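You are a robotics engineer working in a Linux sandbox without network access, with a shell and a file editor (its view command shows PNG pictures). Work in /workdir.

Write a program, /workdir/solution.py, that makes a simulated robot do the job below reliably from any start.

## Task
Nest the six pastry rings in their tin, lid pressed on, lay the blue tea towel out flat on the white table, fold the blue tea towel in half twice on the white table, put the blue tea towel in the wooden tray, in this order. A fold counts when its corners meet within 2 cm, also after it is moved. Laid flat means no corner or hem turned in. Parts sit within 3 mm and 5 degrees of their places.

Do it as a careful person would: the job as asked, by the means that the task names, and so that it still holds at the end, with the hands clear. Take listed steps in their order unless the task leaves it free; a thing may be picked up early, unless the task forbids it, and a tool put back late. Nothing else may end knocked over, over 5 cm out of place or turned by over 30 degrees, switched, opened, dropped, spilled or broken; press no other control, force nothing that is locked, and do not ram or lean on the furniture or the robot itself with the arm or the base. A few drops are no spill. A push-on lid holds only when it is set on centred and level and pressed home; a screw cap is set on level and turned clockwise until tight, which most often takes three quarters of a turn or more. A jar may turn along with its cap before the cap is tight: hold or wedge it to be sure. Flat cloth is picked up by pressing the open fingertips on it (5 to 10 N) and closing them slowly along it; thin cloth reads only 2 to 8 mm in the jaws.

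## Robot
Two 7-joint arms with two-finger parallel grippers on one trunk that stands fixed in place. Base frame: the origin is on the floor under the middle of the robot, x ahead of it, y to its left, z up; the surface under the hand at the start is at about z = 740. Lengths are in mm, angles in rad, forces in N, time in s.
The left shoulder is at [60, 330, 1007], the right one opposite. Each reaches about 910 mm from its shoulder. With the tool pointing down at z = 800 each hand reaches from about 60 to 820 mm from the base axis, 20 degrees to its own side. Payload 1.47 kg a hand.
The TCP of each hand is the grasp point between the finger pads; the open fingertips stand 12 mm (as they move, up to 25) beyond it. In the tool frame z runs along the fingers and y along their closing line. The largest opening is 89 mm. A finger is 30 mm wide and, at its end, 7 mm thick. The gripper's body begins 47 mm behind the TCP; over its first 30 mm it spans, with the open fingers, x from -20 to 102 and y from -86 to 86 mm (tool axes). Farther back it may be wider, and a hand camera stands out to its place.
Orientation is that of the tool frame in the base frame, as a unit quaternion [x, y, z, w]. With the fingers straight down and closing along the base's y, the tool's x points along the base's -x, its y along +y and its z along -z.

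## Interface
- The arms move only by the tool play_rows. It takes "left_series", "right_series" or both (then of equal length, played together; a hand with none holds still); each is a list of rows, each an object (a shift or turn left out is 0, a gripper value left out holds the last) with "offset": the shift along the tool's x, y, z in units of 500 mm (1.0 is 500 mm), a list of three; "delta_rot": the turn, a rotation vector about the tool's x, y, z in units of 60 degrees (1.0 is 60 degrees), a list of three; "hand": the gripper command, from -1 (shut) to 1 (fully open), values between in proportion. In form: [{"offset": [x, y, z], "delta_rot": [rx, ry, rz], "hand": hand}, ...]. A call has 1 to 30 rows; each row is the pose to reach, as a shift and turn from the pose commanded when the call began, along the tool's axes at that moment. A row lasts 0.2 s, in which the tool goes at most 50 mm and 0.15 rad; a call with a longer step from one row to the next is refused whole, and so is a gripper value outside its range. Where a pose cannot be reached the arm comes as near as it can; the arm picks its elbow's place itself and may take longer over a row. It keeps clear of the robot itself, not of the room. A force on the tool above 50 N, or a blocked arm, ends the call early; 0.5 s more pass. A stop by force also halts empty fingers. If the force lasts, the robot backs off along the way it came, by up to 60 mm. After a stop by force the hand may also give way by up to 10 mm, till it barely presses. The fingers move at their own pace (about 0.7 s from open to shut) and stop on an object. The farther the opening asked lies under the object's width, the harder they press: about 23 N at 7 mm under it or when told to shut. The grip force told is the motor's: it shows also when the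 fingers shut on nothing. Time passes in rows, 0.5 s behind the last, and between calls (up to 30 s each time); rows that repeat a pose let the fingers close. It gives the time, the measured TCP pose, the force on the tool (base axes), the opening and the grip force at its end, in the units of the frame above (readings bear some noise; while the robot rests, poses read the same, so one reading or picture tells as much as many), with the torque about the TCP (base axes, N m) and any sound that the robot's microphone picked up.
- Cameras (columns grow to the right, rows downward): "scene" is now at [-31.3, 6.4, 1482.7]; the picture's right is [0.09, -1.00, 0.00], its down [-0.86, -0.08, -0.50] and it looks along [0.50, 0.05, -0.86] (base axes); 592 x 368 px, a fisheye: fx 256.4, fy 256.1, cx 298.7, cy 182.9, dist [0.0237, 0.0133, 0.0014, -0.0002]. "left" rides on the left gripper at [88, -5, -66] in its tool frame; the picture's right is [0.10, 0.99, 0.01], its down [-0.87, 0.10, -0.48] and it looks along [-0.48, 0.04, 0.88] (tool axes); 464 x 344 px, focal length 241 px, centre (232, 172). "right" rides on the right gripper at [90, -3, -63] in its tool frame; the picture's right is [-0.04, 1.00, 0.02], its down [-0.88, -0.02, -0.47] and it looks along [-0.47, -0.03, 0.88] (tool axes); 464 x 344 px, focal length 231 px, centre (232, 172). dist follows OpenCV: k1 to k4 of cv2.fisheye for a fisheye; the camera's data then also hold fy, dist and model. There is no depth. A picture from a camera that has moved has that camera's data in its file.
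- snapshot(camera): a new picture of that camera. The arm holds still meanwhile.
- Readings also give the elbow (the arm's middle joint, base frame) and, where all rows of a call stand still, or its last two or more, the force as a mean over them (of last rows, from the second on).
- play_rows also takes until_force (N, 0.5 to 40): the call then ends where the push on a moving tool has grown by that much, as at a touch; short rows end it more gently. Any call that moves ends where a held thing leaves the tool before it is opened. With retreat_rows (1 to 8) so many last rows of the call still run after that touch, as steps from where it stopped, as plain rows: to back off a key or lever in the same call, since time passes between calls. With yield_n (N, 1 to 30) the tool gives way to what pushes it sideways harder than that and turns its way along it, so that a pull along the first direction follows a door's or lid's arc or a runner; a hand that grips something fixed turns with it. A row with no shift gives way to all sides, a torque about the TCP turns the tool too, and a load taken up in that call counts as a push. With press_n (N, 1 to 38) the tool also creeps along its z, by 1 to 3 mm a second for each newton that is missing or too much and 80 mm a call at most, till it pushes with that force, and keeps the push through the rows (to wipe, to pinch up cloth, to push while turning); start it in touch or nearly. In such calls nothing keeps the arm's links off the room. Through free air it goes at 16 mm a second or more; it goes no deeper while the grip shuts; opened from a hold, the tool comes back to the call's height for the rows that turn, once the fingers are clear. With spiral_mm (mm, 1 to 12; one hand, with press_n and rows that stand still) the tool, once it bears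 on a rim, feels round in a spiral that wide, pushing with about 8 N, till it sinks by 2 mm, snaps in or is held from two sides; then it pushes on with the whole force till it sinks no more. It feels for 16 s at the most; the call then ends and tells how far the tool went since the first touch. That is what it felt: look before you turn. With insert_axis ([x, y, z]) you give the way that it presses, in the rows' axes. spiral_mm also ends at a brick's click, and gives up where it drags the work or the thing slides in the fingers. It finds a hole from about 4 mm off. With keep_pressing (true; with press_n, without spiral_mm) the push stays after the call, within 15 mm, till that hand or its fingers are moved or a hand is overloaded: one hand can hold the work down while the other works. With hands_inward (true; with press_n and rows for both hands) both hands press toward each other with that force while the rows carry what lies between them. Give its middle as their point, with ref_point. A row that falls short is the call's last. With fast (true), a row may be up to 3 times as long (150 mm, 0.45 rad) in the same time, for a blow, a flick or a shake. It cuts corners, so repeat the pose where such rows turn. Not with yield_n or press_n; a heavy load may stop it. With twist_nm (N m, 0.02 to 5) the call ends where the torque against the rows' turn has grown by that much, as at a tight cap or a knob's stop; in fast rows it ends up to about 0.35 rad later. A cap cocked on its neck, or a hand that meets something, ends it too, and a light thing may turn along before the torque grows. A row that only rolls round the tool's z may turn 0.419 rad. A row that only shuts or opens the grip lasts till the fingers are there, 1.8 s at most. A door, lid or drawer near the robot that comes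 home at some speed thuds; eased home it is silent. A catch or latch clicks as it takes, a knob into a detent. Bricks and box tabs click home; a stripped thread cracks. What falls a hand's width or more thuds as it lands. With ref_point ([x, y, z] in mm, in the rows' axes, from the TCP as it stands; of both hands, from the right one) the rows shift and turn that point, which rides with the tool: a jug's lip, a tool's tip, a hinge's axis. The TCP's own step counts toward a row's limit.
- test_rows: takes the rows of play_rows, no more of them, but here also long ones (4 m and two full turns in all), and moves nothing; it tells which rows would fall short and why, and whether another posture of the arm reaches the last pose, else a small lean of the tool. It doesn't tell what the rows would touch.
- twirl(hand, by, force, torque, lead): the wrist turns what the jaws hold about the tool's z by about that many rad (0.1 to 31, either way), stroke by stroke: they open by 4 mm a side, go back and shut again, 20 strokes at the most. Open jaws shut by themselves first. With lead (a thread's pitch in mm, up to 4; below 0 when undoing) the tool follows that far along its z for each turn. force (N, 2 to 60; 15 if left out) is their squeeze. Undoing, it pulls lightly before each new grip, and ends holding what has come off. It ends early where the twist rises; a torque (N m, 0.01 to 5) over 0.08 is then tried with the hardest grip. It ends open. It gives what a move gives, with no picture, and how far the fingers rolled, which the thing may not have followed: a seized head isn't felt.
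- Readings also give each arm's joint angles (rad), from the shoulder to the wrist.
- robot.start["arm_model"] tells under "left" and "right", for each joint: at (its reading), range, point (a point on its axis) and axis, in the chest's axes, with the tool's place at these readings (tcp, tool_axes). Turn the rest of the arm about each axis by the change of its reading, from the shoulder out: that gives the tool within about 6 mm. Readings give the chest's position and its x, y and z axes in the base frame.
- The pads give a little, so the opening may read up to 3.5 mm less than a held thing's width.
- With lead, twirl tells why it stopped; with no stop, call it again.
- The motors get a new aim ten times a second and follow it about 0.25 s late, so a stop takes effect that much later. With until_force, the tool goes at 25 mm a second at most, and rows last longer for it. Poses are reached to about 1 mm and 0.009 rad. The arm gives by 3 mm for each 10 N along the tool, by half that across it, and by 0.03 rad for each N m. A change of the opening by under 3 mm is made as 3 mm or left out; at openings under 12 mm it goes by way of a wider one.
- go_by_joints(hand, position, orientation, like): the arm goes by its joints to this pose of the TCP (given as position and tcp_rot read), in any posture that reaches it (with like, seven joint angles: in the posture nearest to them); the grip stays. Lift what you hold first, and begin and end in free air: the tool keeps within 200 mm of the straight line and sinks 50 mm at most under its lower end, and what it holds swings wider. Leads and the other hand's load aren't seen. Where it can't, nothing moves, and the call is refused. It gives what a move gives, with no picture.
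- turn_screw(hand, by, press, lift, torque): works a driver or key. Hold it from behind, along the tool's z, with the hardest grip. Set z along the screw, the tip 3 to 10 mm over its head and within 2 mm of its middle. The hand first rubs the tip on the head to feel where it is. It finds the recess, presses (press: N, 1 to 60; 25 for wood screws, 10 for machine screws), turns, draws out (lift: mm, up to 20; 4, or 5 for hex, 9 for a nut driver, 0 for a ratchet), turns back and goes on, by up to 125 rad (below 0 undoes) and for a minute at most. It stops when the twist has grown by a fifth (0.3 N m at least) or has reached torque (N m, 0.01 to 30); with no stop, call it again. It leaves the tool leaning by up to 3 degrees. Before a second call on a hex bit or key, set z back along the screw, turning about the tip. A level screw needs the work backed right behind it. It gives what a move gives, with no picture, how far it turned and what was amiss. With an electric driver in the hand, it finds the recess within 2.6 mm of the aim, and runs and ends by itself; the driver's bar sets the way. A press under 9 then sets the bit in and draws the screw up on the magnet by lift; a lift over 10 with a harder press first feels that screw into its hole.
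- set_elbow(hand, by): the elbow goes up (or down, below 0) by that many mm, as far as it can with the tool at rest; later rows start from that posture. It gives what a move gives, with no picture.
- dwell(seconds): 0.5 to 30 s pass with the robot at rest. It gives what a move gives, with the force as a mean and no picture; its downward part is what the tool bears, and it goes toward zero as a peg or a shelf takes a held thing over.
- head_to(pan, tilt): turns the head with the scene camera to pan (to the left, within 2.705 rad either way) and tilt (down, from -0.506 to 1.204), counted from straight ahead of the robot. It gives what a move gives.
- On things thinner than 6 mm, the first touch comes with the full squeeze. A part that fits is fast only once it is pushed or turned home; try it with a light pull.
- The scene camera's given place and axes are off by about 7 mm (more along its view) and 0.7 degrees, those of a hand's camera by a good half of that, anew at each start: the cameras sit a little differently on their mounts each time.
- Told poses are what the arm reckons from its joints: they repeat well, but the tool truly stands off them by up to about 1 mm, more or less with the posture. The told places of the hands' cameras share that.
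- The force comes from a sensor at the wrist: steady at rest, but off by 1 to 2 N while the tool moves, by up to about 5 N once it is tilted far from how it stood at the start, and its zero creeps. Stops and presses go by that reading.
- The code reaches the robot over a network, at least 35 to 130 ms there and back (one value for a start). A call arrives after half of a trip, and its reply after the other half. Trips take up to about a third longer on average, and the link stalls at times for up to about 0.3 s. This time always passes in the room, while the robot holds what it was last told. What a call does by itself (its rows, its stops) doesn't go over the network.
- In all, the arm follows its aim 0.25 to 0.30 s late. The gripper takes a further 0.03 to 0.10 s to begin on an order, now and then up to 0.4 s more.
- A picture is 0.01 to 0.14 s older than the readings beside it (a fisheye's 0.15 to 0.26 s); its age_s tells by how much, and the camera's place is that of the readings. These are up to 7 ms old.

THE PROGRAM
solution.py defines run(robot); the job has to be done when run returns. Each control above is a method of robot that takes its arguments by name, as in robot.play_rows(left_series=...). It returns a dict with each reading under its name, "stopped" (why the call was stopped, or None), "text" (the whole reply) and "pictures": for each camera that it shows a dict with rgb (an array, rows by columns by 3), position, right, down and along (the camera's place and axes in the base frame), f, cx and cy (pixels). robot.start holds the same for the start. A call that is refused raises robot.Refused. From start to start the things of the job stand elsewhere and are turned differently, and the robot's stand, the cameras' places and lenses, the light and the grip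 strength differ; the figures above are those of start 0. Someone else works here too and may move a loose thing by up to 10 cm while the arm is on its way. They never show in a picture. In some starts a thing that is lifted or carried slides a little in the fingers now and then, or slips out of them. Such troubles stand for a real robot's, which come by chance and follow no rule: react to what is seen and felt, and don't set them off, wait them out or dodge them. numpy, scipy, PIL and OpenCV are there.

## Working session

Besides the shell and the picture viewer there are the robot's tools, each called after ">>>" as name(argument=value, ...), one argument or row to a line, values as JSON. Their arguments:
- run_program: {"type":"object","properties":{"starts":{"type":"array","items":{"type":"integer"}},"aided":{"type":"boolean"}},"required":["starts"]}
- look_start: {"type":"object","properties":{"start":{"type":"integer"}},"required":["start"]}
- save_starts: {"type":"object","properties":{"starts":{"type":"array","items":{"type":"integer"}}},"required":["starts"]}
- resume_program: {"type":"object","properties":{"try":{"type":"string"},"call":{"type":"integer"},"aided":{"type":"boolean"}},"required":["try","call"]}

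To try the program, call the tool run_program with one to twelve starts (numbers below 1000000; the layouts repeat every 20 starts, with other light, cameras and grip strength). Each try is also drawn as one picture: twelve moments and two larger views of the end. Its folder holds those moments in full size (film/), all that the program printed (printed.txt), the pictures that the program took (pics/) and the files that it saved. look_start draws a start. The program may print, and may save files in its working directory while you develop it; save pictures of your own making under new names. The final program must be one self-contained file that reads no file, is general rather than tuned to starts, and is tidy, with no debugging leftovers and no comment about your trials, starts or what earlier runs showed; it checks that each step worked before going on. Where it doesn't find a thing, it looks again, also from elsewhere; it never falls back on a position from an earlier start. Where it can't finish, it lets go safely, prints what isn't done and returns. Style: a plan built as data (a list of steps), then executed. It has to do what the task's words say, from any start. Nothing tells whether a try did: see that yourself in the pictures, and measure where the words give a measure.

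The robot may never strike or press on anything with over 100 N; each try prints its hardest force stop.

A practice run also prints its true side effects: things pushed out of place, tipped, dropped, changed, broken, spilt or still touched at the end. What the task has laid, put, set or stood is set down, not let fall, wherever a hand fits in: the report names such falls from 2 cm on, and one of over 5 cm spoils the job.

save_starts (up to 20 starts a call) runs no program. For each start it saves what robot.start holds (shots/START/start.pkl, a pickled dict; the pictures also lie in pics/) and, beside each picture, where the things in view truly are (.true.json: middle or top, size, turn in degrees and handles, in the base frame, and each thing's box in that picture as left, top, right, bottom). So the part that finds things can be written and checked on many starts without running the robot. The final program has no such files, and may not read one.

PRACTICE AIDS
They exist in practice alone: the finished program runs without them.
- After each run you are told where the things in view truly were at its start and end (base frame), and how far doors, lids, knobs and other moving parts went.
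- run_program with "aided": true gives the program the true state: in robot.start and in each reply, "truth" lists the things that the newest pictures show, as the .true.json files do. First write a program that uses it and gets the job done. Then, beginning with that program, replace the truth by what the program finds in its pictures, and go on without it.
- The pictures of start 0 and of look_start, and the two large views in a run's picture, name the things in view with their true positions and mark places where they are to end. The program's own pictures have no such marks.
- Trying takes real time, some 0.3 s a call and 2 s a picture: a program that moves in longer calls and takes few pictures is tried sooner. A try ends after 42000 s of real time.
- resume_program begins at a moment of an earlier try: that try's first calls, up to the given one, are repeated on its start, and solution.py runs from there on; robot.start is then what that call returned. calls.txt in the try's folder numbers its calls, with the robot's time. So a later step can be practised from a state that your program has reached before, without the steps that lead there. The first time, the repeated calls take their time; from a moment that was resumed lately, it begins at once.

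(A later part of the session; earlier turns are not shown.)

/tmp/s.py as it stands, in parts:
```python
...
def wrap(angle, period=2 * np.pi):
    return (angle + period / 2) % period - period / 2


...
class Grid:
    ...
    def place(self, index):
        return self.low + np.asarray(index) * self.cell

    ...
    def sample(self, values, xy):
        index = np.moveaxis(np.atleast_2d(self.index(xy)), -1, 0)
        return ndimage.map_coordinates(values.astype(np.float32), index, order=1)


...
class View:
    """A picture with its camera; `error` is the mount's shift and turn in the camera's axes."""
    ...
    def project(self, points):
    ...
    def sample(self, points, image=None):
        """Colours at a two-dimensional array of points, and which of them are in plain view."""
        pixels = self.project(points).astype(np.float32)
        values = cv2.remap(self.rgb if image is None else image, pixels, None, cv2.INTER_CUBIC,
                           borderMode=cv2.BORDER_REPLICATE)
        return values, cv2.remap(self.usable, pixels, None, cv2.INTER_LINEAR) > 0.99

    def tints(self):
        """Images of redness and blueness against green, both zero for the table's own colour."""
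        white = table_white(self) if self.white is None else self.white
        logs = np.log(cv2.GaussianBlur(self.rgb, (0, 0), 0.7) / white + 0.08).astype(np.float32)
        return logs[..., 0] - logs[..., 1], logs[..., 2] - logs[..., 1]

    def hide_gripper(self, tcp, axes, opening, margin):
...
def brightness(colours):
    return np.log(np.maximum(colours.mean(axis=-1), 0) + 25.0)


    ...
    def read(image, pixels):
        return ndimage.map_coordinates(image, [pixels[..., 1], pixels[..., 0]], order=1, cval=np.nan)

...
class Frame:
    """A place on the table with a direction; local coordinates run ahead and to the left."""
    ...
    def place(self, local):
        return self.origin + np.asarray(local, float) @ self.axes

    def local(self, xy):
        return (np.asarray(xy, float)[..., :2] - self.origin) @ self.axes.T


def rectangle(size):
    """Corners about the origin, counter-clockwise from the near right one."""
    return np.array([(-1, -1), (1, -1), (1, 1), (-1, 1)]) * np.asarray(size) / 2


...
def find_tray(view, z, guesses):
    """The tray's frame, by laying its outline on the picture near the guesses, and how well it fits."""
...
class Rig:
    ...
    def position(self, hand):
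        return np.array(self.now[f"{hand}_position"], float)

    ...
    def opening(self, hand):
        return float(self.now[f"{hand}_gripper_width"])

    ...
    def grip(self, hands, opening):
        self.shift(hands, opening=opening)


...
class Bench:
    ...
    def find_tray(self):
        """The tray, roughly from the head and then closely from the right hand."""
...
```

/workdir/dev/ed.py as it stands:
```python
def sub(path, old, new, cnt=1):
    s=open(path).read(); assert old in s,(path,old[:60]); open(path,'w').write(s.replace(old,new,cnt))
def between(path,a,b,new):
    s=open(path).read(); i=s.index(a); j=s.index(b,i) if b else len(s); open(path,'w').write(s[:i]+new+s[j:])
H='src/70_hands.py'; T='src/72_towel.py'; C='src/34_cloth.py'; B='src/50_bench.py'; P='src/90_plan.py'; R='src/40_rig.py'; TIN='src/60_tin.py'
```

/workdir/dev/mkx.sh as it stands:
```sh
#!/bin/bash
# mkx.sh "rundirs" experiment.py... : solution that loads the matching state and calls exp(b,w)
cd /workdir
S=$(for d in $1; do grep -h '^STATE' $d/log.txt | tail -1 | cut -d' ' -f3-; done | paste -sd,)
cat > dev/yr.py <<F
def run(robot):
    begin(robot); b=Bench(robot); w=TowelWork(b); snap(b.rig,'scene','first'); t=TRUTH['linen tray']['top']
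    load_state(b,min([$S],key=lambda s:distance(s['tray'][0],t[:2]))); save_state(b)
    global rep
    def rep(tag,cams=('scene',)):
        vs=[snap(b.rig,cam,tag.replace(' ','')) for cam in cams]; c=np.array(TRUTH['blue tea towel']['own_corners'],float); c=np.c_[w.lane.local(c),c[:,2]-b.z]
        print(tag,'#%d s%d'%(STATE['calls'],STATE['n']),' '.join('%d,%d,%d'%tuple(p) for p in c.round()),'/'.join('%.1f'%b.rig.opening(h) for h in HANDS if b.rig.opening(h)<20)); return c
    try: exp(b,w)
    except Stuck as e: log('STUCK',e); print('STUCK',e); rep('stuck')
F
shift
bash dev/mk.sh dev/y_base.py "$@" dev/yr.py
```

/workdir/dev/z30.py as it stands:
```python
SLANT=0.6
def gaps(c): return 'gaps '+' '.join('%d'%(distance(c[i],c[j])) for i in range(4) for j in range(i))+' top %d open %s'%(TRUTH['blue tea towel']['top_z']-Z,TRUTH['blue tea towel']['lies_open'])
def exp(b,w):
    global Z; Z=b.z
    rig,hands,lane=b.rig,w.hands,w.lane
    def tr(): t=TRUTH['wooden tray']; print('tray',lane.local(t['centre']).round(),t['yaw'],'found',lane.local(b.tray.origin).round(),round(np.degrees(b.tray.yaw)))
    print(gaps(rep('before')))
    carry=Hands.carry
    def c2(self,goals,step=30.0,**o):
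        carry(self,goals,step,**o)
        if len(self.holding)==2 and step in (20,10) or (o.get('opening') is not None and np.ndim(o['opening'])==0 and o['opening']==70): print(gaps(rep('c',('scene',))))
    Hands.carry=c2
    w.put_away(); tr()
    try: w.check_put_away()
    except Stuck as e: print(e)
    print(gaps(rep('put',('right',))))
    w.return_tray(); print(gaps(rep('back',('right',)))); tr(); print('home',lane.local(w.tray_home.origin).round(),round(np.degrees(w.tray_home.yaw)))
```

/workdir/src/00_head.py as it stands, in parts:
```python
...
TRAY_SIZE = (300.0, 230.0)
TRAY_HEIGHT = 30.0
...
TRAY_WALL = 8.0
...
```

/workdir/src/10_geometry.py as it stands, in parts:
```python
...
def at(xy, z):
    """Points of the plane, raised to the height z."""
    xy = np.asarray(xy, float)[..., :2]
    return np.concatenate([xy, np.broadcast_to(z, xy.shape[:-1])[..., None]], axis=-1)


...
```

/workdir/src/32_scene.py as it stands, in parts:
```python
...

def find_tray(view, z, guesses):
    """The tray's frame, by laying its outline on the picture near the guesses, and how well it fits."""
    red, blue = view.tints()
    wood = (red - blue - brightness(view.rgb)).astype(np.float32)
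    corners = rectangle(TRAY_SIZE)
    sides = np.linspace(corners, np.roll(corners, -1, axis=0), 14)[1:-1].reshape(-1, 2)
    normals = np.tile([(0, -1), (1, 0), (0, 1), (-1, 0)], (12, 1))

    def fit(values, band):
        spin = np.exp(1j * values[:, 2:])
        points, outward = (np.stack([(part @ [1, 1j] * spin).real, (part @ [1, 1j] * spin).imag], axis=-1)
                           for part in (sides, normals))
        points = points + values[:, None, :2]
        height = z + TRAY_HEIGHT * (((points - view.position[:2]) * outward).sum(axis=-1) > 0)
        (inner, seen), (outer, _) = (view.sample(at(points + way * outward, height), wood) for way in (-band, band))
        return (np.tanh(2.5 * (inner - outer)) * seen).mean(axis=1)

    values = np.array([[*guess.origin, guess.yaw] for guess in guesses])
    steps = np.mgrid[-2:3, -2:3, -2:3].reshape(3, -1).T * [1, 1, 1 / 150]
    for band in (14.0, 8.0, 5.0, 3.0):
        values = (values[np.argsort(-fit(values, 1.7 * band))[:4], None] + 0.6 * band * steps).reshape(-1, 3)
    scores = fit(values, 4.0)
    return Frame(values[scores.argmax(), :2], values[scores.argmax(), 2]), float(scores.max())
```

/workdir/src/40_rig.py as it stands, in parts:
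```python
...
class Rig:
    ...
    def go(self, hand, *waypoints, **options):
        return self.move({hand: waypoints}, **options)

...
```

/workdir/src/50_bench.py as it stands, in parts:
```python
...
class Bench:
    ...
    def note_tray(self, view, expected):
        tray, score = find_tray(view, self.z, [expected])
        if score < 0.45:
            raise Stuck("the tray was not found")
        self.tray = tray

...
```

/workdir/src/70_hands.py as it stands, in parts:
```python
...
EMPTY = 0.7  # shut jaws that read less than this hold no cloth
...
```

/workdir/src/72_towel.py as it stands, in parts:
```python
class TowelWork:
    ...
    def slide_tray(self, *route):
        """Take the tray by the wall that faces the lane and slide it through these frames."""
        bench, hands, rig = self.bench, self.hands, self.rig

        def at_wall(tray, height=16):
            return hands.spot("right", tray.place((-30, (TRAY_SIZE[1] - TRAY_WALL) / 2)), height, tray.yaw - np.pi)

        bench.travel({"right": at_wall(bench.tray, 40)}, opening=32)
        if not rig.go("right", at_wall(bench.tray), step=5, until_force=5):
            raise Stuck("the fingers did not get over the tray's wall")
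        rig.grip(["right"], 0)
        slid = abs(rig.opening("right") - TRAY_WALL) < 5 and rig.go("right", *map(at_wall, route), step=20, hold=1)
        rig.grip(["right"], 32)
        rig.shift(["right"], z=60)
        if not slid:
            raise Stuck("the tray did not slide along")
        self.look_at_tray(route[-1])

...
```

```bash
cd /workdir && tail -30 runs/096_start66/log.txt | cut -c1-330
```

```text
STATE 1 {'z': 731.2413601349979, 'table': ([320.0, 0.0], 0.05672320068981571), 'tray': ([568.5531144466331, -442.7324746676538], 0.12199655442984404), 'tin': [574.6708840245993, 147.0400299379201], 'mount': {'left': [1.1335508238095995, 0.707983713248893, 1.6508431373343628, -0.003256865984685605, -0.002341713819085379, 0.006627
  #2 snap 2 scene
  #3 play 22  t=839 real 3.6    ('l', [479.8, 23.6, 904.1], [-0.2, -0.4, -1.3], 88.4) ('r', [494.4, -242.3, 903.6], [-0.4, -0.4, 0.2], 88.4)
  #4 snap 3 left
  #5 snap 4 right
< fit_sheet (array(395, 2), 0.06) -> Sheet([[407, -227], [578, -216], [555, 20], [386, -3]] sides[171, 238, 171, 225] flaw16.0) TOWEL [[408, -228, 738], [429, -231, 734], [418, -225, 735], [411, -229, 734]] open 0.26
< sheet (., 2, 20) -> (Sheet([[407, -227], [578, -216], [555, 20], [386, -3]] sides[171, 238, 171, 225] flaw16.0), (., .)) TOWEL [[408, -228, 738], [429, -231, 734], [418, -225, 735], [411, -229, 734]] open 0.26
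  #6 play 14  t=842 real 2.5    ('l', [252.2, 480.2, 1081.8], [0.3, -0.6, -0.8], 88.4)
  #7 play 16  t=846 real 3.0    ('r', [467.0, -108.0, 754.9], [-0.3, -0.2, 0.3], 79.6)
  #8 play 23 {'press_n': 4.5} t=852 real 26.8    ('r', [361.4, 2.1, 749.9], [1.0, -1.7, 4.5], 79.9)
  #9 play 2  t=853 real 4.2    ('r', [358.9, 1.6, 807.5], [-0.2, -0.5, 0.2], 79.6)
  #10 play 15  t=856 real 2.9    ('l', [476.9, 23.6, 901.7], [-0.3, 0.0, -1.0], 88.4) ('r', [495.0, -241.5, 904.8], [-0.2, -0.5, 0.1], 88.4)
  #11 snap 5 left
  #12 snap 6 right
  #13 play 4  t=858 real 1.1    ('l', [472.9, 138.6, 905.2], [0.0, -0.2, -1.1], 88.4) ('r', [488.1, -126.8, 904.1], [-0.5, -0.6, 0.4], 88.4)
  #14 snap 7 left
  #15 snap 8 right
< fit_sheet (array(371, 2), 0.06) -> Sheet([[327, -116], [465, -110], [452, 127], [314, 113]] sides[137, 238, 139, 230] flaw8.5) TOWEL [[297, -116, 736], [318, -119, 734], [307, -113, 734], [301, -117, 733]] open 0.26
< sheet (., 2, 20) -> (Sheet([[302, -117], [465, -110], [452, 127], [290, 111]] sides[162, 238, 162, 228] flaw8.5), (., .)) TOWEL [[297, -116, 736], [318, -119, 734], [307, -113, 734], [301, -117, 733]] open 0.26
< slide_to_edge (., 2, 118.10) -> [[302.5, -117.2], [465.4, -110.5], [452.5, 127.2], [290.3, 111.3]] TOWEL [[297, -116, 736], [318, -119, 734], [307, -113, 734], [301, -117, 733]] open 0.26
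  #16 play 13  t=862 real 2.5    ('l', [251.8, 480.2, 1082.6], [0.5, -0.4, -0.8], 88.4) ('r', [251.5, -479.6, 1080.4], [-0.3, -0.5, 0.4], 88.4)
  #17 go_b 0 {'hand': 'right', 'position': [251.5, -479.6, 1080.4]} t=864 real 1.2    ('r', [251.4, -479.5, 1080.4], [-0.1, 0.0, 0.0], 88.4)
  #18 snap 9 scene
  #19 play 9  t=866 real 1.7    ('r', [536.4, -448.6, 1016.0], [-0.2, -0.6, -0.2], 88.4)
  #20 snap 10 right
< find_tray (.) -> None (731.24, Frame([320.0, 0.0] 3.2), Frame([561.5, -450.6] 6.6), ())
  #21 play 16  t=870 real 2.8    ('r', [520.0, -343.6, 796.2], [-0.2, -0.5, 0.4], 31.6)
  #22 play 5 {'until_force': 5} t=872 real 1.1 l changed by as much as was asked; the commanded pose now lies on the    ('r', [520.4, -343.8, 784.7], [-0.3, -0.4, 0.1], 31.6)
STUCK the fingers did not get over the tray's wall
  #23 snap 11 scene
```

```bash
cd /workdir && ls runs/096_start66 runs/096_start66/pics | head -50; cat dev/pm.py; cat dev/x_base.py; cat src/20_view.py
```

```text
runs/096_start66:
calls.txt
film
film.png
log.txt
pics
printed.txt
snap_001_scene_first.pkl
snap_002_scene_before.pkl
snap_003_left_sheet.pkl
snap_004_right_sheet.pkl
snap_005_left_sheet.pkl
snap_006_right_sheet.pkl
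snap_007_left_sheet.pkl
snap_008_right_sheet.pkl
snap_009_scene_find_tray.pkl
snap_010_right_find_tray.pkl
snap_011_scene_stuck.pkl
solution.py

runs/096_start66/pics:
509_scene.json
509_scene.png
510_scene.json
510_scene.png
512_left.json
512_left.png
513_right.json
513_right.png
519_left.json
519_left.png
520_right.json
520_right.png
522_left.json
522_left.png
523_right.json
523_right.png
526_scene.json
526_scene.png
528_right.json
528_right.png
531_scene.json
531_scene.png
import sys, cv2, numpy as np, pickle
# usage: pm.py out scale cols pkl-files...
out,sc,cols=sys.argv[1],float(sys.argv[2]),int(sys.argv[3])
ims=[]
for f in sys.argv[4:]:
    im=pickle.load(open(f,'rb'))['pic']['rgb'][:,:,::-1]; im=cv2.resize(im,None,fx=sc,fy=sc,interpolation=cv2.INTER_CUBIC if sc>1 else cv2.INTER_AREA)
    cv2.putText(im,f.split('/')[-1][5:-4],(4,14),0,0.45,(0,255,255),1); ims.append(im)
H=max(i.shape[0] for i in ims);W=max(i.shape[1] for i in ims)
ims=[cv2.copyMakeBorder(i,0,H-i.shape[0],0,W-i.shape[1],0) for i in ims]
while len(ims)%cols: ims.append(np.zeros_like(ims[0]))
cv2.imwrite(out,np.vstack([np.hstack(ims[j:j+cols]) for j in range(0,len(ims),cols)]))
# ---- experiment helpers (never in the final program)
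import time, pickle
LOG=open('log.txt','w')
def log(*a): print(*a,file=LOG,flush=True)
def r1(a): return np.round(np.asarray(a,float),1).tolist()
TRUTH={}
_call=Rig.call
STATE=dict(n=0,calls=0,tag='')
def call(self,control,**kw):
    t=time.time(); r=_call(self,control,**kw); STATE['calls']+=1
    for th in (r.get('truth') or []): TRUTH[th['name']]=th
    if control=='snapshot':
        STATE['n']+=1
        pickle.dump(dict(pic=r['pictures'][kw['camera']],truth=r.get('truth'),mount=self.mount.get(kw['camera']),white=self.white.get(kw['camera']),now={k:v for k,v in self.now.items() if k not in('pictures','truth')}),open('snap_%03d_%s_%s.pkl'%(STATE['n'],kw['camera'],STATE['tag']),'wb'))
        log('  #%d snap %d %s'%(STATE['calls'],STATE['n'],kw['camera']))
    elif 'left_position' in r:
        hs=[h for h in HANDS if h+'_series' in kw or kw.get('hand')==h]
        log('  #%d'%STATE['calls'],control[:4],len(kw.get(hs[0]+'_series',[])) if hs else '',{k:v for k,v in kw.items() if 'series' not in k and k not in('like','orientation')} or '','t=%.0f real %.1f'%(r['time'],time.time()-t),(r['stopped'] or '')[-110:-40],'REACH '+r['text'][max(0,r['text'].find('out of reach')-40):][:230] if 'out of reach' in r['text'] else '','HEARD '+r['text'].split('heard')[1][:20] if 'heard' in r['text'] else '',*[(h[0],r1(r[h+'_position']),r[h+'_contact_force'],r[h+'_gripper_width']) for h in hs])
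    return r
Rig.call=call
def snap(g,cam,tag=''):
    STATE['tag']=tag; v=g.look(cam); STATE['tag']=''; return v
def towel(tag=''):
    t=TRUTH['blue tea towel']; c=np.array(t['own_corners'])
    log('TOWEL',tag,c.astype(int).tolist(),'open',t['lies_open'],'top',t['top_z'],'sides',[int(distance(c[i],c[(i+1)%4])) for i in range(4)],{k:v for k,v in t.items() if k not in('name','centre','corners','own_corners','lies_open','top_z','box')})
    return c
def begin(robot):
    for th in (robot.start.get('truth') or []): TRUTH[th['name']]=th
    return Rig(robot)
_paths=Rig.paths
def paths(self,goals,step,hold=0):
    P=_paths(self,goals,step,hold); n=len(next(iter(P.values())))
    Q={h:P.get(h,[self.aim[h]]*n) for h in HANDS}
    c=min(clearance(a,b) for a,b in zip(Q['left'],Q['right'])); sl=min(arm_slack(h,t) for h in P for t in P[h])
    if c<25 or sl<-6: log('  ! clearance %.0f slack %.0f'%(c,sl))
    return P
Rig.paths=paths
# ---------------------------------------------------------------- pictures


class View:
    """A picture with its camera; `error` is the mount's shift and turn in the camera's axes."""

    def __init__(self, picture, error=None):
        self.picture = picture
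        self.rgb = picture["rgb"].astype(np.float32)
        self.usable = np.ones(self.rgb.shape[:2], np.float32)
        self.white = None
        self.correct(np.zeros(6) if error is None else error)

    def correct(self, error):
        told = np.array([self.picture[axis] for axis in ("right", "down", "along")], float)
        self.position = np.asarray(self.picture["position"], float) + error[:3] @ told
        self.axes = turn(error[3:]) @ told

    def project(self, points):
        picture = self.picture
        x, y, z = np.moveaxis((points - self.position) @ self.axes.T, -1, 0)
        if picture.get("model") == "fisheye":
            off_axis = np.hypot(x, y) + 1e-9
            angle = np.arctan2(off_axis, z)
            scale = angle * np.polyval([*picture["dist"][::-1], 1.0], angle ** 2) / off_axis
        else:
            scale = 1.0 / np.maximum(z, 1.0)
        return np.stack([picture["cx"] + picture["f"] * scale * x,
                         picture["cy"] + picture.get("fy", picture["f"]) * scale * y], axis=-1)

    def rays(self, pixels):
        picture = self.picture
        focal = [picture["f"], picture.get("fy", picture["f"])]
        flat = (np.asarray(pixels, float) - [picture["cx"], picture["cy"]]) / focal
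        if picture.get("model") == "fisheye":
            angle = bent = np.linalg.norm(flat, axis=-1, keepdims=True) + 1e-9
            for _ in range(6):
                angle = bent / np.polyval([*picture["dist"][::-1], 1.0], angle ** 2)
            flat = flat * np.tan(np.minimum(angle, 1.5)) / bent
        rays = at(flat, 1.0) @ self.axes
        return rays / np.linalg.norm(rays, axis=-1, keepdims=True)

    def on_plane(self, pixels, z):
        rays = self.rays(pixels)
        return self.position[:2] + rays[..., :2] * (z - self.position[2]) / rays[..., 2:]

    def sample(self, points, image=None):
        """Colours at a two-dimensional array of points, and which of them are in plain view."""
        pixels = self.project(points).astype(np.float32)
        values = cv2.remap(self.rgb if image is None else image, pixels, None, cv2.INTER_CUBIC,
                           borderMode=cv2.BORDER_REPLICATE)
        return values, cv2.remap(self.usable, pixels, None, cv2.INTER_LINEAR) > 0.99

    def tints(self):
        """Images of redness and blueness against green, both zero for the table's own colour."""
        white = table_white(self) if self.white is None else self.white
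        logs = np.log(cv2.GaussianBlur(self.rgb, (0, 0), 0.7) / white + 0.08).astype(np.float32)
        return logs[..., 0] - logs[..., 1], logs[..., 2] - logs[..., 1]

    def hide_gripper(self, tcp, axes, opening, margin):
        inner, tip = opening / 2, fingertip(opening)
        boxes = [((-15, 15), (inner, inner + 8), (-40, tip)),
                 ((-16, 16), (inner, inner + 13), (-40, tip - 11)),
                 ((-20, 20), (inner, inner + 36), (-70, tip - 50)),
                 ((-20, 22), (0, 86), (-70, -44))]
        for xs, ys, zs in boxes:
            spans = [(low - margin, high + margin) for low, high in (xs, ys, zs)]
            corners = np.stack(np.meshgrid(*spans), axis=-1).reshape(-1, 3)
            for side in (1, -1):
                pixels = self.project(tcp + (corners * [1, side, 1]) @ axes.T)
                cv2.fillConvexPoly(self.usable, cv2.convexHull(pixels.astype(np.int32)), 0)


def brightness(colours):
    return np.log(np.maximum(colours.mean(axis=-1), 0) + 25.0)


def table_white(view):
    """The table's colour: that of the picture's bright, even parts."""
    light = ndimage.gaussian_filter(brightness(view.rgb), 1.5)
    even = (ndimage.maximum_filter(light, 15) - ndimage.minimum_filter(light, 15) < 0.1) & (view.usable > 0)
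    even &= light > np.percentile(light, 40)
    return np.median(view.rgb[even if even.sum() > 200 else light >= np.percentile(light, 90)], axis=0)


def largest_patch(mask):
    labels, count = ndimage.label(mask)
    return labels == 1 + np.bincount(labels.ravel())[1:].argmax() if count else mask
```

```bash
cd /workdir && cat > dev/t44.py <<'E'
import glob,pickle,sys,re
exec(''.join(open(f).read() for f in sorted(glob.glob('src/*.py'))))
def load(f):
    d=pickle.load(open(f,'rb')); cam=f.split('_')[-1] and re.search(r'snap_\d+_(\w+?)_',f).group(1)
    v=View(d['pic'],d['mount']); v.white=d.get('white')
    if d['mount'] is not None:
        n=d['now']; v.hide_gripper(np.array(n[cam+'_position']),Rotation.from_quat(n[cam+'_tcp_rot']).as_matrix(),n[cam+'_gripper_width'],1.5)
    return d,v
if __name__=='__main__':
    ims=[];E=[]
    for f in sorted(glob.glob('runs/*/snap_*_right_find_tray.pkl')+glob.glob('runs/*/snap_*_right_check_put*.pkl')+glob.glob('runs/*/snap_*_right_slide_tray.pkl')):
        d,v=load(f)
        if d['mount'] is None or not d['truth']: continue
        t=[t for t in d['truth'] if t['name']=='wooden tray']
        if not t: continue
        t=t[0]; z=t['foot_top_z'][0]; true=Frame(np.array(t['centre'][:2]),wrap(np.radians(t['yaw'])+np.pi/2-0.6,np.pi)+0.6)
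        key=(f.split('/')[1].split('_')[1],'check' in f)
        if key in [e[0] for e in E]: continue
        fr,sc=find_tray(v,z,[Frame(true.origin+(12,-12),true.yaw+0.04)])
        e=np.r_[true.local(fr.origin),np.degrees(fr.yaw-true.yaw),sc]; E.append((key,e,f))
        if np.abs(e[:2]).max()>float(sys.argv[1]):
            print(f,e.round(1))
            im=np.ascontiguousarray(d['pic']['rgb'][:,:,::-1])
            for F,c in ((true,(0,255,0)),(fr,(0,0,255))):
                cv2.polylines(im,[v.project(at(F.place(rectangle(TRAY_SIZE)),z+30)).round().astype(np.int32)],True,c)
            ims.append(im)
    e=np.array([x[1] for x in E]); print(len(e),e.mean(0).round(2),e.std(0).round(2),e.min(0).round(2),e.max(0).round(2))
    ims=ims[:9]
    while len(ims)%3: ims.append(ims[0]*0)
    if ims: cv2.imwrite('view/a.png',np.vstack([np.hstack(ims[i:i+3]) for i in range(0,len(ims),3)]))
E
python3 dev/t44.py 6
```

```text
runs/050_start18/snap_009_right_find_tray.pkl [-0.5  6.7 -0.2  0.9]
runs/051_start8/snap_082_right_find_tray.pkl [2.1 6.5 0.2 0.8]
runs/051_start8/snap_091_right_check_put_away.pkl [  2.9 -12.8  -2.1   0.5]
runs/065_start32/snap_092_right_find_tray.pkl [-1.1  6.5  0.9  0.8]
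runs/065_start45/snap_087_right_find_tray.pkl [-1.5  9.   0.2  0.8]
runs/066_start45/snap_024_right_check_put_away.pkl [-1.5  9.6  0.5  0.9]
runs/075_start48/snap_080_right_find_tray.pkl [-0.9  6.7 -0.2  0.9]
runs/075_start48/snap_083_right_check_put_away.pkl [-0.8  7.9  0.5  0.9]
runs/075_start52/snap_092_right_check_put_away.pkl [-0.8  7.8 -0.5  0.9]
runs/075_start55/snap_125_right_check_put_away.pkl [ 0.5 10.  -0.2  0.8]
runs/075_start61/snap_110_right_check_put_away.pkl [-0.8  7.8  0.   0.8]
runs/083_start66/snap_129_right_find_tray.pkl [-1.7 11.1  0.   0.6]
runs/083_start66/snap_134_right_check_put_away.pkl [-2.2 16.6 -0.7  0.6]
runs/083_start70/snap_140_right_find_tray.pkl [-1.1  6.5 -0.2  0.8]
runs/083_start70/snap_147_right_check_put_away.pkl [-0.6  6.6 -0.5  0.9]
runs/083_start74/snap_095_right_find_tray.pkl [-0.7  9.6 -0.5  0.9]
runs/083_start74/snap_100_right_check_put_away.pkl [ 0.5  9.6 -0.2  0.9]
runs/083_start76/snap_089_right_check_put_away.pkl [-0.8  8.  -0.2  0.9]
runs/083_start79/snap_088_right_check_put_away.pkl [-0.9  7.2  0.2  0.9]
runs/083_start81/snap_092_right_check_put_away.pkl [-0.8  7.8 -0.7  0.8]
31 [-0.69  5.08 -0.09  0.83] [1.1  5.55 0.56 0.1 ] [ -2.19 -12.77  -2.06   0.54] [ 2.94 16.59  0.92  0.97]
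```

View /workdir/view/a.png

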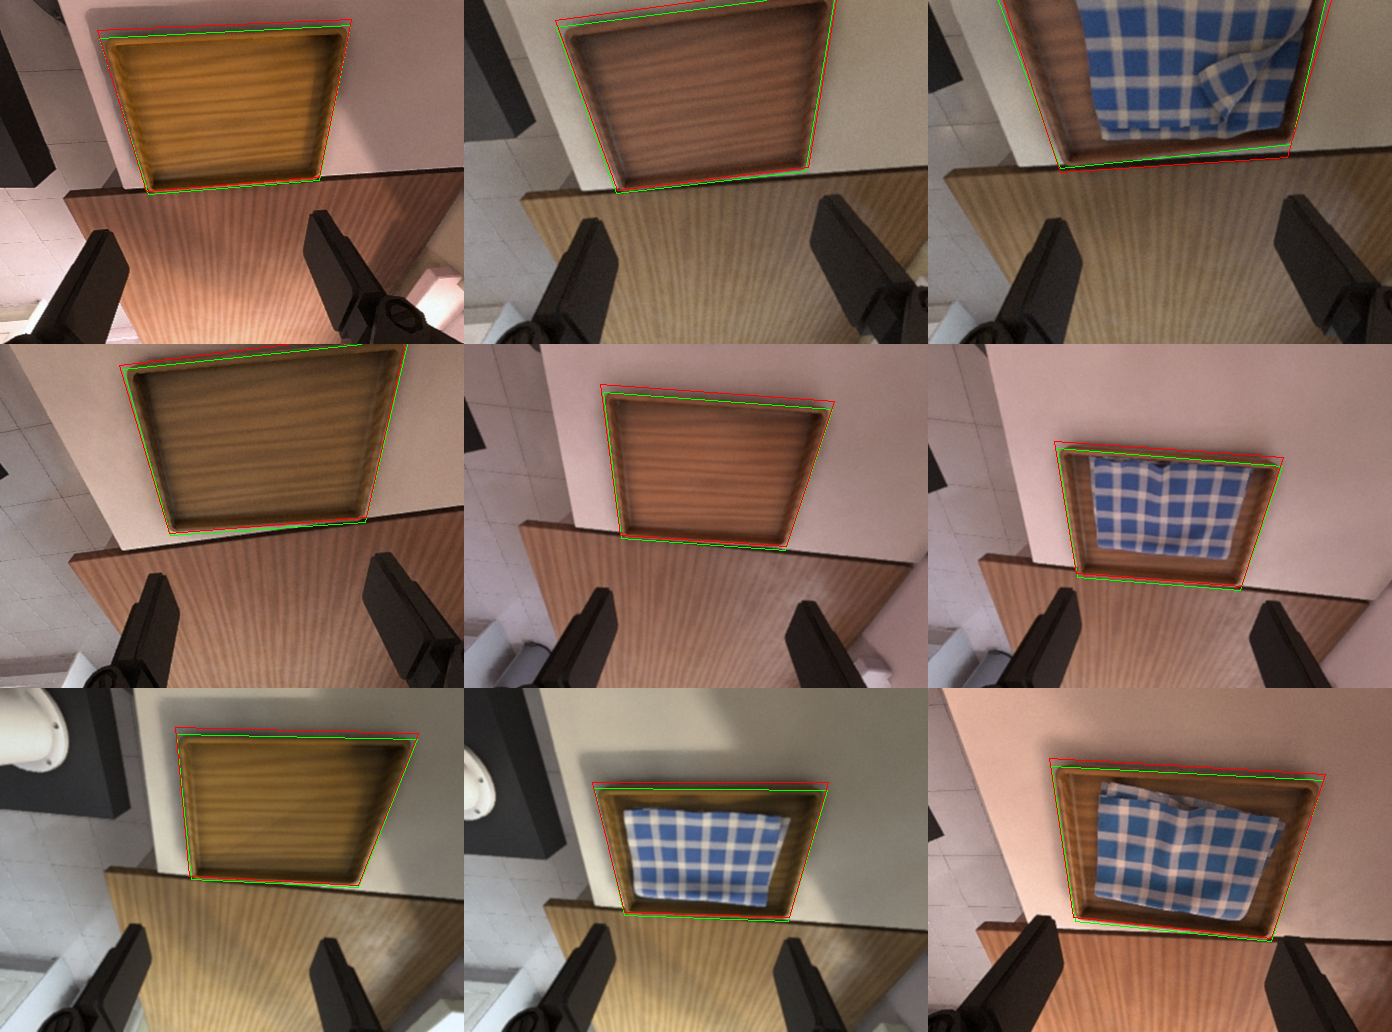

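```bash
cd /workdir && python3 - <<'E'
exec(open('dev/ed.py').read())
S='src/32_scene.py'
between(S,"def find_tray(",None,'''def find_tray(view, z, guesses, walls=4):
    """The tray's frame, by laying its outline on the picture near the guesses, and how well it fits.

    With three walls, the right one is left out.
    """
    red, blue = view.tints()
    wood = (red - blue - brightness(view.rgb)).astype(np.float32)
    corners = rectangle(TRAY_SIZE)
    sides = np.linspace(corners, np.roll(corners, -1, axis=0), 14)[1:-1, -walls:].reshape(-1, 2)
    normals = np.tile([(0, -1), (1, 0), (0, 1), (-1, 0)][-walls:], (12, 1))

    def fit(values, band):
        spin = np.exp(1j * values[:, 2:])
        points, outward = (np.stack([(part @ [1, 1j] * spin).real, (part @ [1, 1j] * spin).imag], axis=-1)
                           for part in (sides, normals))
        points = points + values[:, None, :2]
        height = z + TRAY_HEIGHT * (((points - view.position[:2]) * outward).sum(axis=-1) > 0)
        (inner, seen), (outer, _) = (view.sample(at(points + way * outward, height), wood) for way in (-band, band))
        return (np.tanh(2.5 * (inner - outer)) * seen).mean(axis=1)

    values = np.array([[*guess.origin, guess.yaw] for guess in guesses])
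    steps = np.mgrid[-2:3, -2:3, -2:3].reshape(3, -1).T * [1, 1, 1 / 150]
    for band in (14.0, 8.0, 5.0, 3.0, 1.8):
        values = (values[np.argsort(-fit(values, 1.7 * band))[:6], None] + 0.6 * band * steps).reshape(-1, 3)
    scores = fit(values, 2.5)
    return Frame(values[scores.argmax(), :2], values[scores.argmax(), 2]), float(scores.max())


''')
sub('dev/t44.py',"true.yaw+0.04)])","true.yaw+0.04)],3)")
sub(B,"find_tray(view, self.z, [expected])","find_tray(view, self.z, [expected], walls=3)")
E
python3 dev/t44.py 3
```

```text
runs/050_start18/snap_013_right_check_put_away.pkl [ -0.6 -39.8  -0.5   0.5]
runs/051_start8/snap_082_right_find_tray.pkl [ 2.5 -9.   0.2  0.7]
runs/051_start8/snap_091_right_check_put_away.pkl [  2.4 -23.7   0.    0.4]
runs/083_start64/snap_099_right_check_put_away.pkl [-0.6 -4.5  0.2  0.8]
runs/083_start66/snap_129_right_find_tray.pkl [-4.1 -6.1 -0.6  0.6]
runs/083_start66/snap_134_right_check_put_away.pkl [3.7 6.8 0.1 0.6]
runs/083_start70/snap_147_right_check_put_away.pkl [-0.8  4.6 -0.2  0.8]
runs/083_start79/snap_083_right_find_tray.pkl [-0.3 -7.7  0.2  0.7]
31 [-0.55 -2.62  0.    0.75] [1.4  8.48 0.31 0.12] [ -4.14 -39.76  -0.64   0.38] [3.74 6.8  0.46 0.91]
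```

View /workdir/view/a.png

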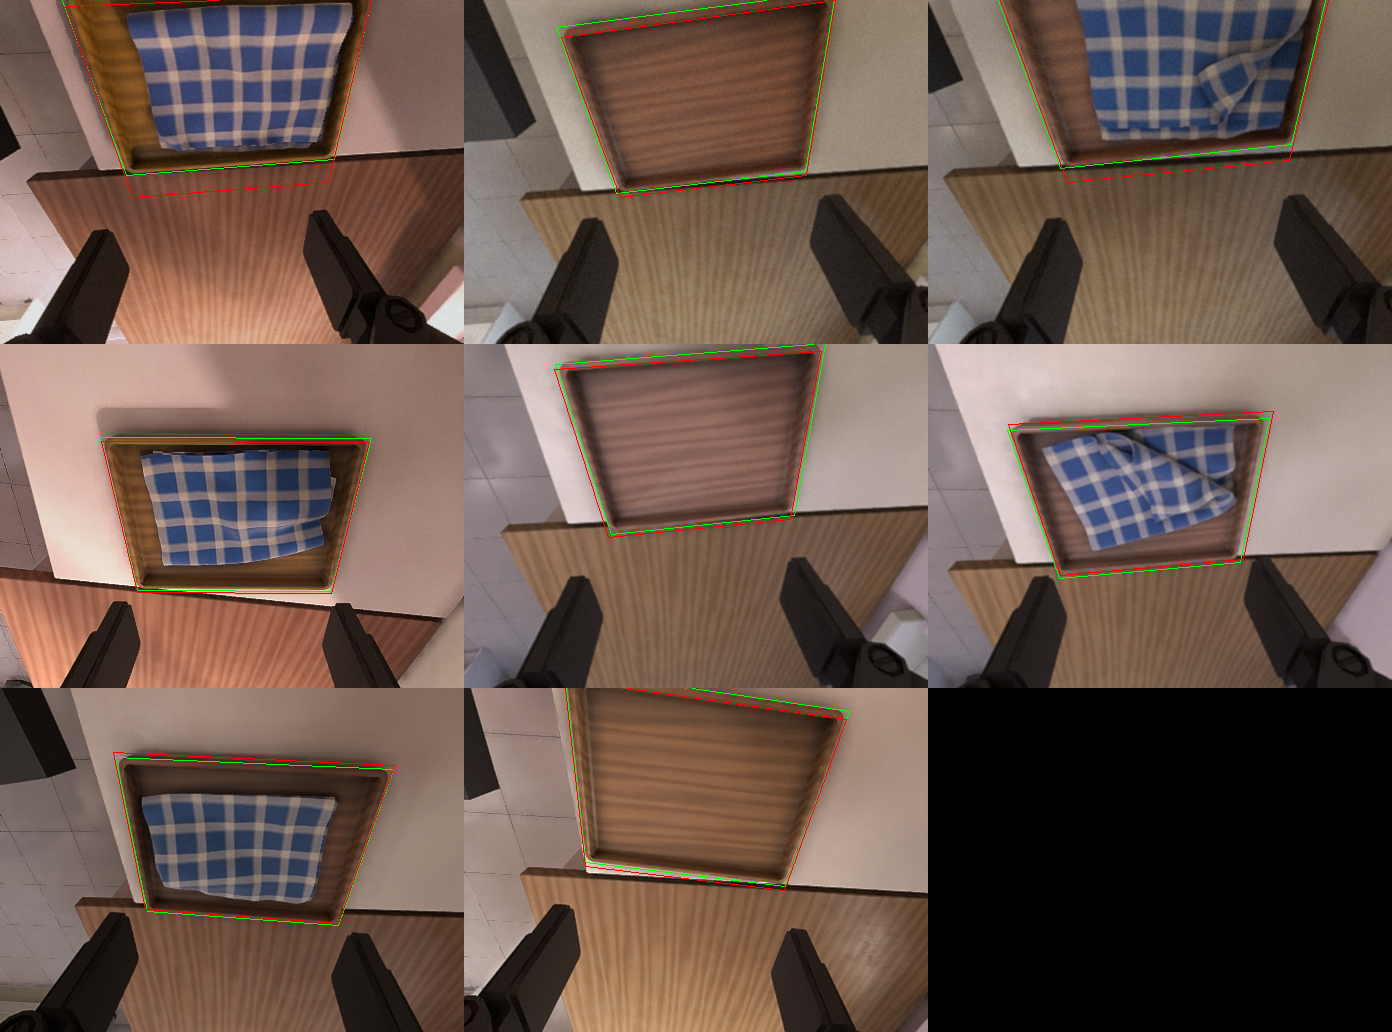

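```bash
cd /workdir && cp src_bak095/32_scene.py src/ && cp src_bak095/50_bench.py src/ && python3 - <<'E'
exec(open('dev/ed.py').read())
S='src/32_scene.py'
sub('dev/t44.py',"true.yaw+0.04)],3)","true.yaw+0.04)])")
sub(S,"(14.0, 8.0, 5.0, 3.0)","(14.0, 8.0, 5.0, 3.0, 1.8)")
sub(S,"[:4], None]","[:6], None]")
sub(S,"fit(values, 4.0)","fit(values, 2.5)")
E
python3 dev/t44.py 5; sed -i 's/(red - blue - brightness(view.rgb))/(1.5 * (red - blue) - 0.5 * brightness(view.rgb))/' src/32_scene.py; python3 dev/t44.py 5
```

```text
runs/050_start18/snap_009_right_find_tray.pkl [-0.5  5.6 -0.2  0.8]
runs/051_start8/snap_082_right_find_tray.pkl [2.3 6.5 0.2 0.7]
runs/051_start8/snap_091_right_check_put_away.pkl [  1.9 -12.7  -3.    0.5]
runs/065_start32/snap_092_right_find_tray.pkl [-0.9  8.4 -0.2  0.7]
runs/065_start45/snap_087_right_find_tray.pkl [-1.5  9.7  0.2  0.7]
runs/066_start45/snap_024_right_check_put_away.pkl [-0.5 10.7  0.2  0.7]
runs/075_start48/snap_080_right_find_tray.pkl [-0.9  6.7  0.   0.7]
runs/075_start48/snap_083_right_check_put_away.pkl [-0.7  8.9  0.3  0.7]
runs/075_start52/snap_092_right_check_put_away.pkl [ 0.2  5.8 -0.   0.7]
runs/075_start55/snap_125_right_check_put_away.pkl [ 1.1  8.7 -0.5  0.6]
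runs/075_start61/snap_110_right_check_put_away.pkl [-0.9  9.   0.4  0.7]
runs/083_start66/snap_129_right_find_tray.pkl [ 3.2 12.3 -0.4  0.5]
runs/083_start66/snap_134_right_check_put_away.pkl [ 2.5 16.  -0.5  0.5]
runs/083_start70/snap_140_right_find_tray.pkl [-1.7  6.4 -0.2  0.8]
runs/083_start70/snap_147_right_check_put_away.pkl [-1.1  6.5 -0.5  0.8]
runs/083_start74/snap_095_right_find_tray.pkl [-0.7  9.2  0.2  0.7]
runs/083_start74/snap_100_right_check_put_away.pkl [ 0.5  9.6 -0.   0.6]
runs/083_start76/snap_089_right_check_put_away.pkl [-0.2  7.9  0.2  0.8]
runs/083_start79/snap_088_right_check_put_away.pkl [0.3 6.1 0.6 0.7]
runs/083_start81/snap_092_right_check_put_away.pkl [-0.8  7.8  0.   0.7]
31 [-0.19  5.18 -0.08  0.7 ] [1.23 5.4  0.62 0.1 ] [ -1.93 -12.71  -2.98   0.47] [ 3.2  16.02  0.64  0.89]
runs/051_start8/snap_082_right_find_tray.pkl [2.7 6.5 0.3 0.6]
runs/051_start8/snap_091_right_check_put_away.pkl [2.1 6.6 0.4 0.5]
runs/065_start32/snap_092_right_find_tray.pkl [-0.8  7.8 -0.2  0.7]
runs/065_start45/snap_087_right_find_tray.pkl [-1.5  9.6  0.2  0.7]
runs/066_start45/snap_024_right_check_put_away.pkl [-1.  10.7  0.2  0.7]
runs/075_start48/snap_080_right_find_tray.pkl [-0.8  7.   0.1  0.7]
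runs/075_start52/snap_092_right_check_put_away.pkl [ 0.6  6.8 -0.4  0.7]
runs/075_start55/snap_125_right_check_put_away.pkl [ 0.4  9.9 -0.6  0.6]
runs/083_start66/snap_129_right_find_tray.pkl [-5.   1.2 -0.7  0.5]
runs/083_start66/snap_134_right_check_put_away.pkl [ 2.5 16.  -0.5  0.4]
runs/083_start70/snap_140_right_find_tray.pkl [-1.3  6.5 -0.3  0.7]
runs/083_start70/snap_147_right_check_put_away.pkl [-0.6  6.6 -0.5  0.7]
runs/083_start74/snap_095_right_find_tray.pkl [-0.8  7.9 -0.2  0.6]
runs/083_start74/snap_100_right_check_put_away.pkl [0.5 9.7 0.  0.6]
runs/083_start76/snap_089_right_check_put_away.pkl [-0.3  7.4  0.2  0.7]
runs/083_start79/snap_088_right_check_put_away.pkl [-0.2  6.   0.7  0.7]
runs/083_start81/snap_092_right_check_put_away.pkl [-0.9  8.4  0.   0.6]
31 [-0.39  4.52 -0.03  0.69] [1.37 4.54 0.35 0.11] [-5.05 -2.57 -0.73  0.42] [ 2.74 16.02  0.69  0.91]
```

```bash
cd /workdir && cp src_bak095/32_scene.py src/ && python3 - <<'E'
exec(open('dev/ed.py').read())
sub(T,"(TRAY_SIZE[1] - TRAY_WALL) / 2))","(TRAY_SIZE[1] - TRAY_WALL) / 2 - 3))")
sub(T,"at_wall(bench.tray, 40)}, opening=32","at_wall(bench.tray, 40)}, opening=46")
sub(T,'''        slid = abs(rig.opening("right") - TRAY_WALL) < 5 and rig.go("right", *map(at_wall, route), step=20, hold=1)
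        rig.grip(["right"], 32)''','''        slid = rig.opening("right") > EMPTY and rig.go("right", *map(at_wall, route), step=20, hold=1)
        rig.grip(["right"], 30)''')
E
bash dev/mkx.sh runs/083_start66 dev/z30.py
```

```text
(no output)
```

>>> resume_program(
  try="083_start66",
  call=456,
  aided=true,
)

```text
start 66: the program ran to its end; ended at 978 s after 67 calls; force stops 0; side effects: none; picture: runs/097_start66/film.png
truly, at the start (base frame, mm): smallest pastry ring middle [514.0, 11.0, 746.0], turned -112.0 degrees; very small pastry ring middle [350.0, -40.0, 746.0], turned 173.0 degrees; small pastry ring middle [498.0, 70.0, 746.0], turned 92.0 degrees; medium pastry ring middle [409.0, -85.0, 746.0], turned -74.0 degrees; large pastry ring middle [422.0, 224.0, 746.0], turned 102.0 degrees; largest pastry ring middle [460.0, -293.0, 746.0], turned -87.0 degrees; tin lid middle [395.0, -221.0, 745.0], turned 124.0 degrees; blue tea towel middle [559.0, -82.0, 749.0], its own corners [[662.0, 38.0, 738.0], [672.0, -48.0, 742.0], [463.0, -189.0, 732.0], [492.0, -92.0, 757.0]], 23% lying open; white table top [652.0, 254.0, 731.0], turned -87.0 degrees; linen tray top [564.0, -463.0, 737.0], turned -83.0 degrees; ring tin middle [575.0, 147.0, 750.0], turned -67.0 degrees; green t-shirt middle [533.0, 428.0, 759.0], its own corners (two of the hem, then the upper outer ends) [[587.0, 373.0, 733.0], [497.0, 405.0, 732.0], [593.0, 491.0, 732.0], [579.0, 447.0, 767.0]], the middle of its top edge [568.0, 455.0, 760.0], 22% lying open; wooden tray middle [564.0, -463.0, 746.0], turned -83.0 degrees
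truly, at the end (base frame, mm): tin lid middle [578.0, 147.0, 775.0], turned 124.0 degrees; blue tea towel middle [536.0, -446.0, 750.0], its own corners [[449.0, -357.0, 766.0], [448.0, -371.0, 739.0], [452.0, -365.0, 744.0], [452.0, -362.0, 741.0]], 23% lying open; white table top [652.0, 254.0, 731.0], turned -87.0 degrees; linen tray top [565.0, -455.0, 737.0], turned -83.0 degrees; wooden tray middle [565.0, -455.0, 746.0], turned -83.0 degrees; green t-shirt middle [533.0, 428.0, 759.0], its own corners (two of the hem, then the upper outer ends) [[587.0, 373.0, 733.0], [497.0, 405.0, 732.0], [593.0, 491.0, 732.0], [579.0, 447.0, 767.0]], the middle of its top edge [568.0, 455.0, 760.0], 22% lying open
before #2 s2 75,-115,7 96,-119,3 85,-112,4 78,-116,3 0.0
gaps 21 10 12 5 18 8 top 28 open 0.26
c #40 s12 149,51,264 158,35,259 152,43,257 150,47,264 5.1/4.1
gaps 18 10 10 3 15 8 top 263 open 0.11
c #42 s13 219,-103,78 237,-106,71 226,-102,69 222,-104,77 4.8/4.1
gaps 19 11 11 3 16 9 top 77 open 0.19
c #44 s14 203,-106,57 222,-106,51 211,-104,49 206,-107,55 2.4/4.1
gaps 19 11 11 3 16 8 top 58 open 0.21
c #47 s15 188,-108,35 203,-121,9 198,-115,9 196,-117,8 
gaps 32 28 7 29 7 3 top 47 open 0.22
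tray [298. -13.] 3.0 found [289. -13.] 93
the towel does not lie folded in the tray
put #57 s17 186,-113,36 201,-120,7 194,-114,9 191,-111,7 
gaps 33 28 8 29 12 4 top 47 open 0.23
back #67 s19 109,-246,35 107,-260,8 111,-254,13 111,-251,10 
gaps 30 23 8 25 10 4 top 47 open 0.23
tray [ 219. -350.] -83.0 found [ 216. -336.] 7
home [ 215. -347.] 7
```

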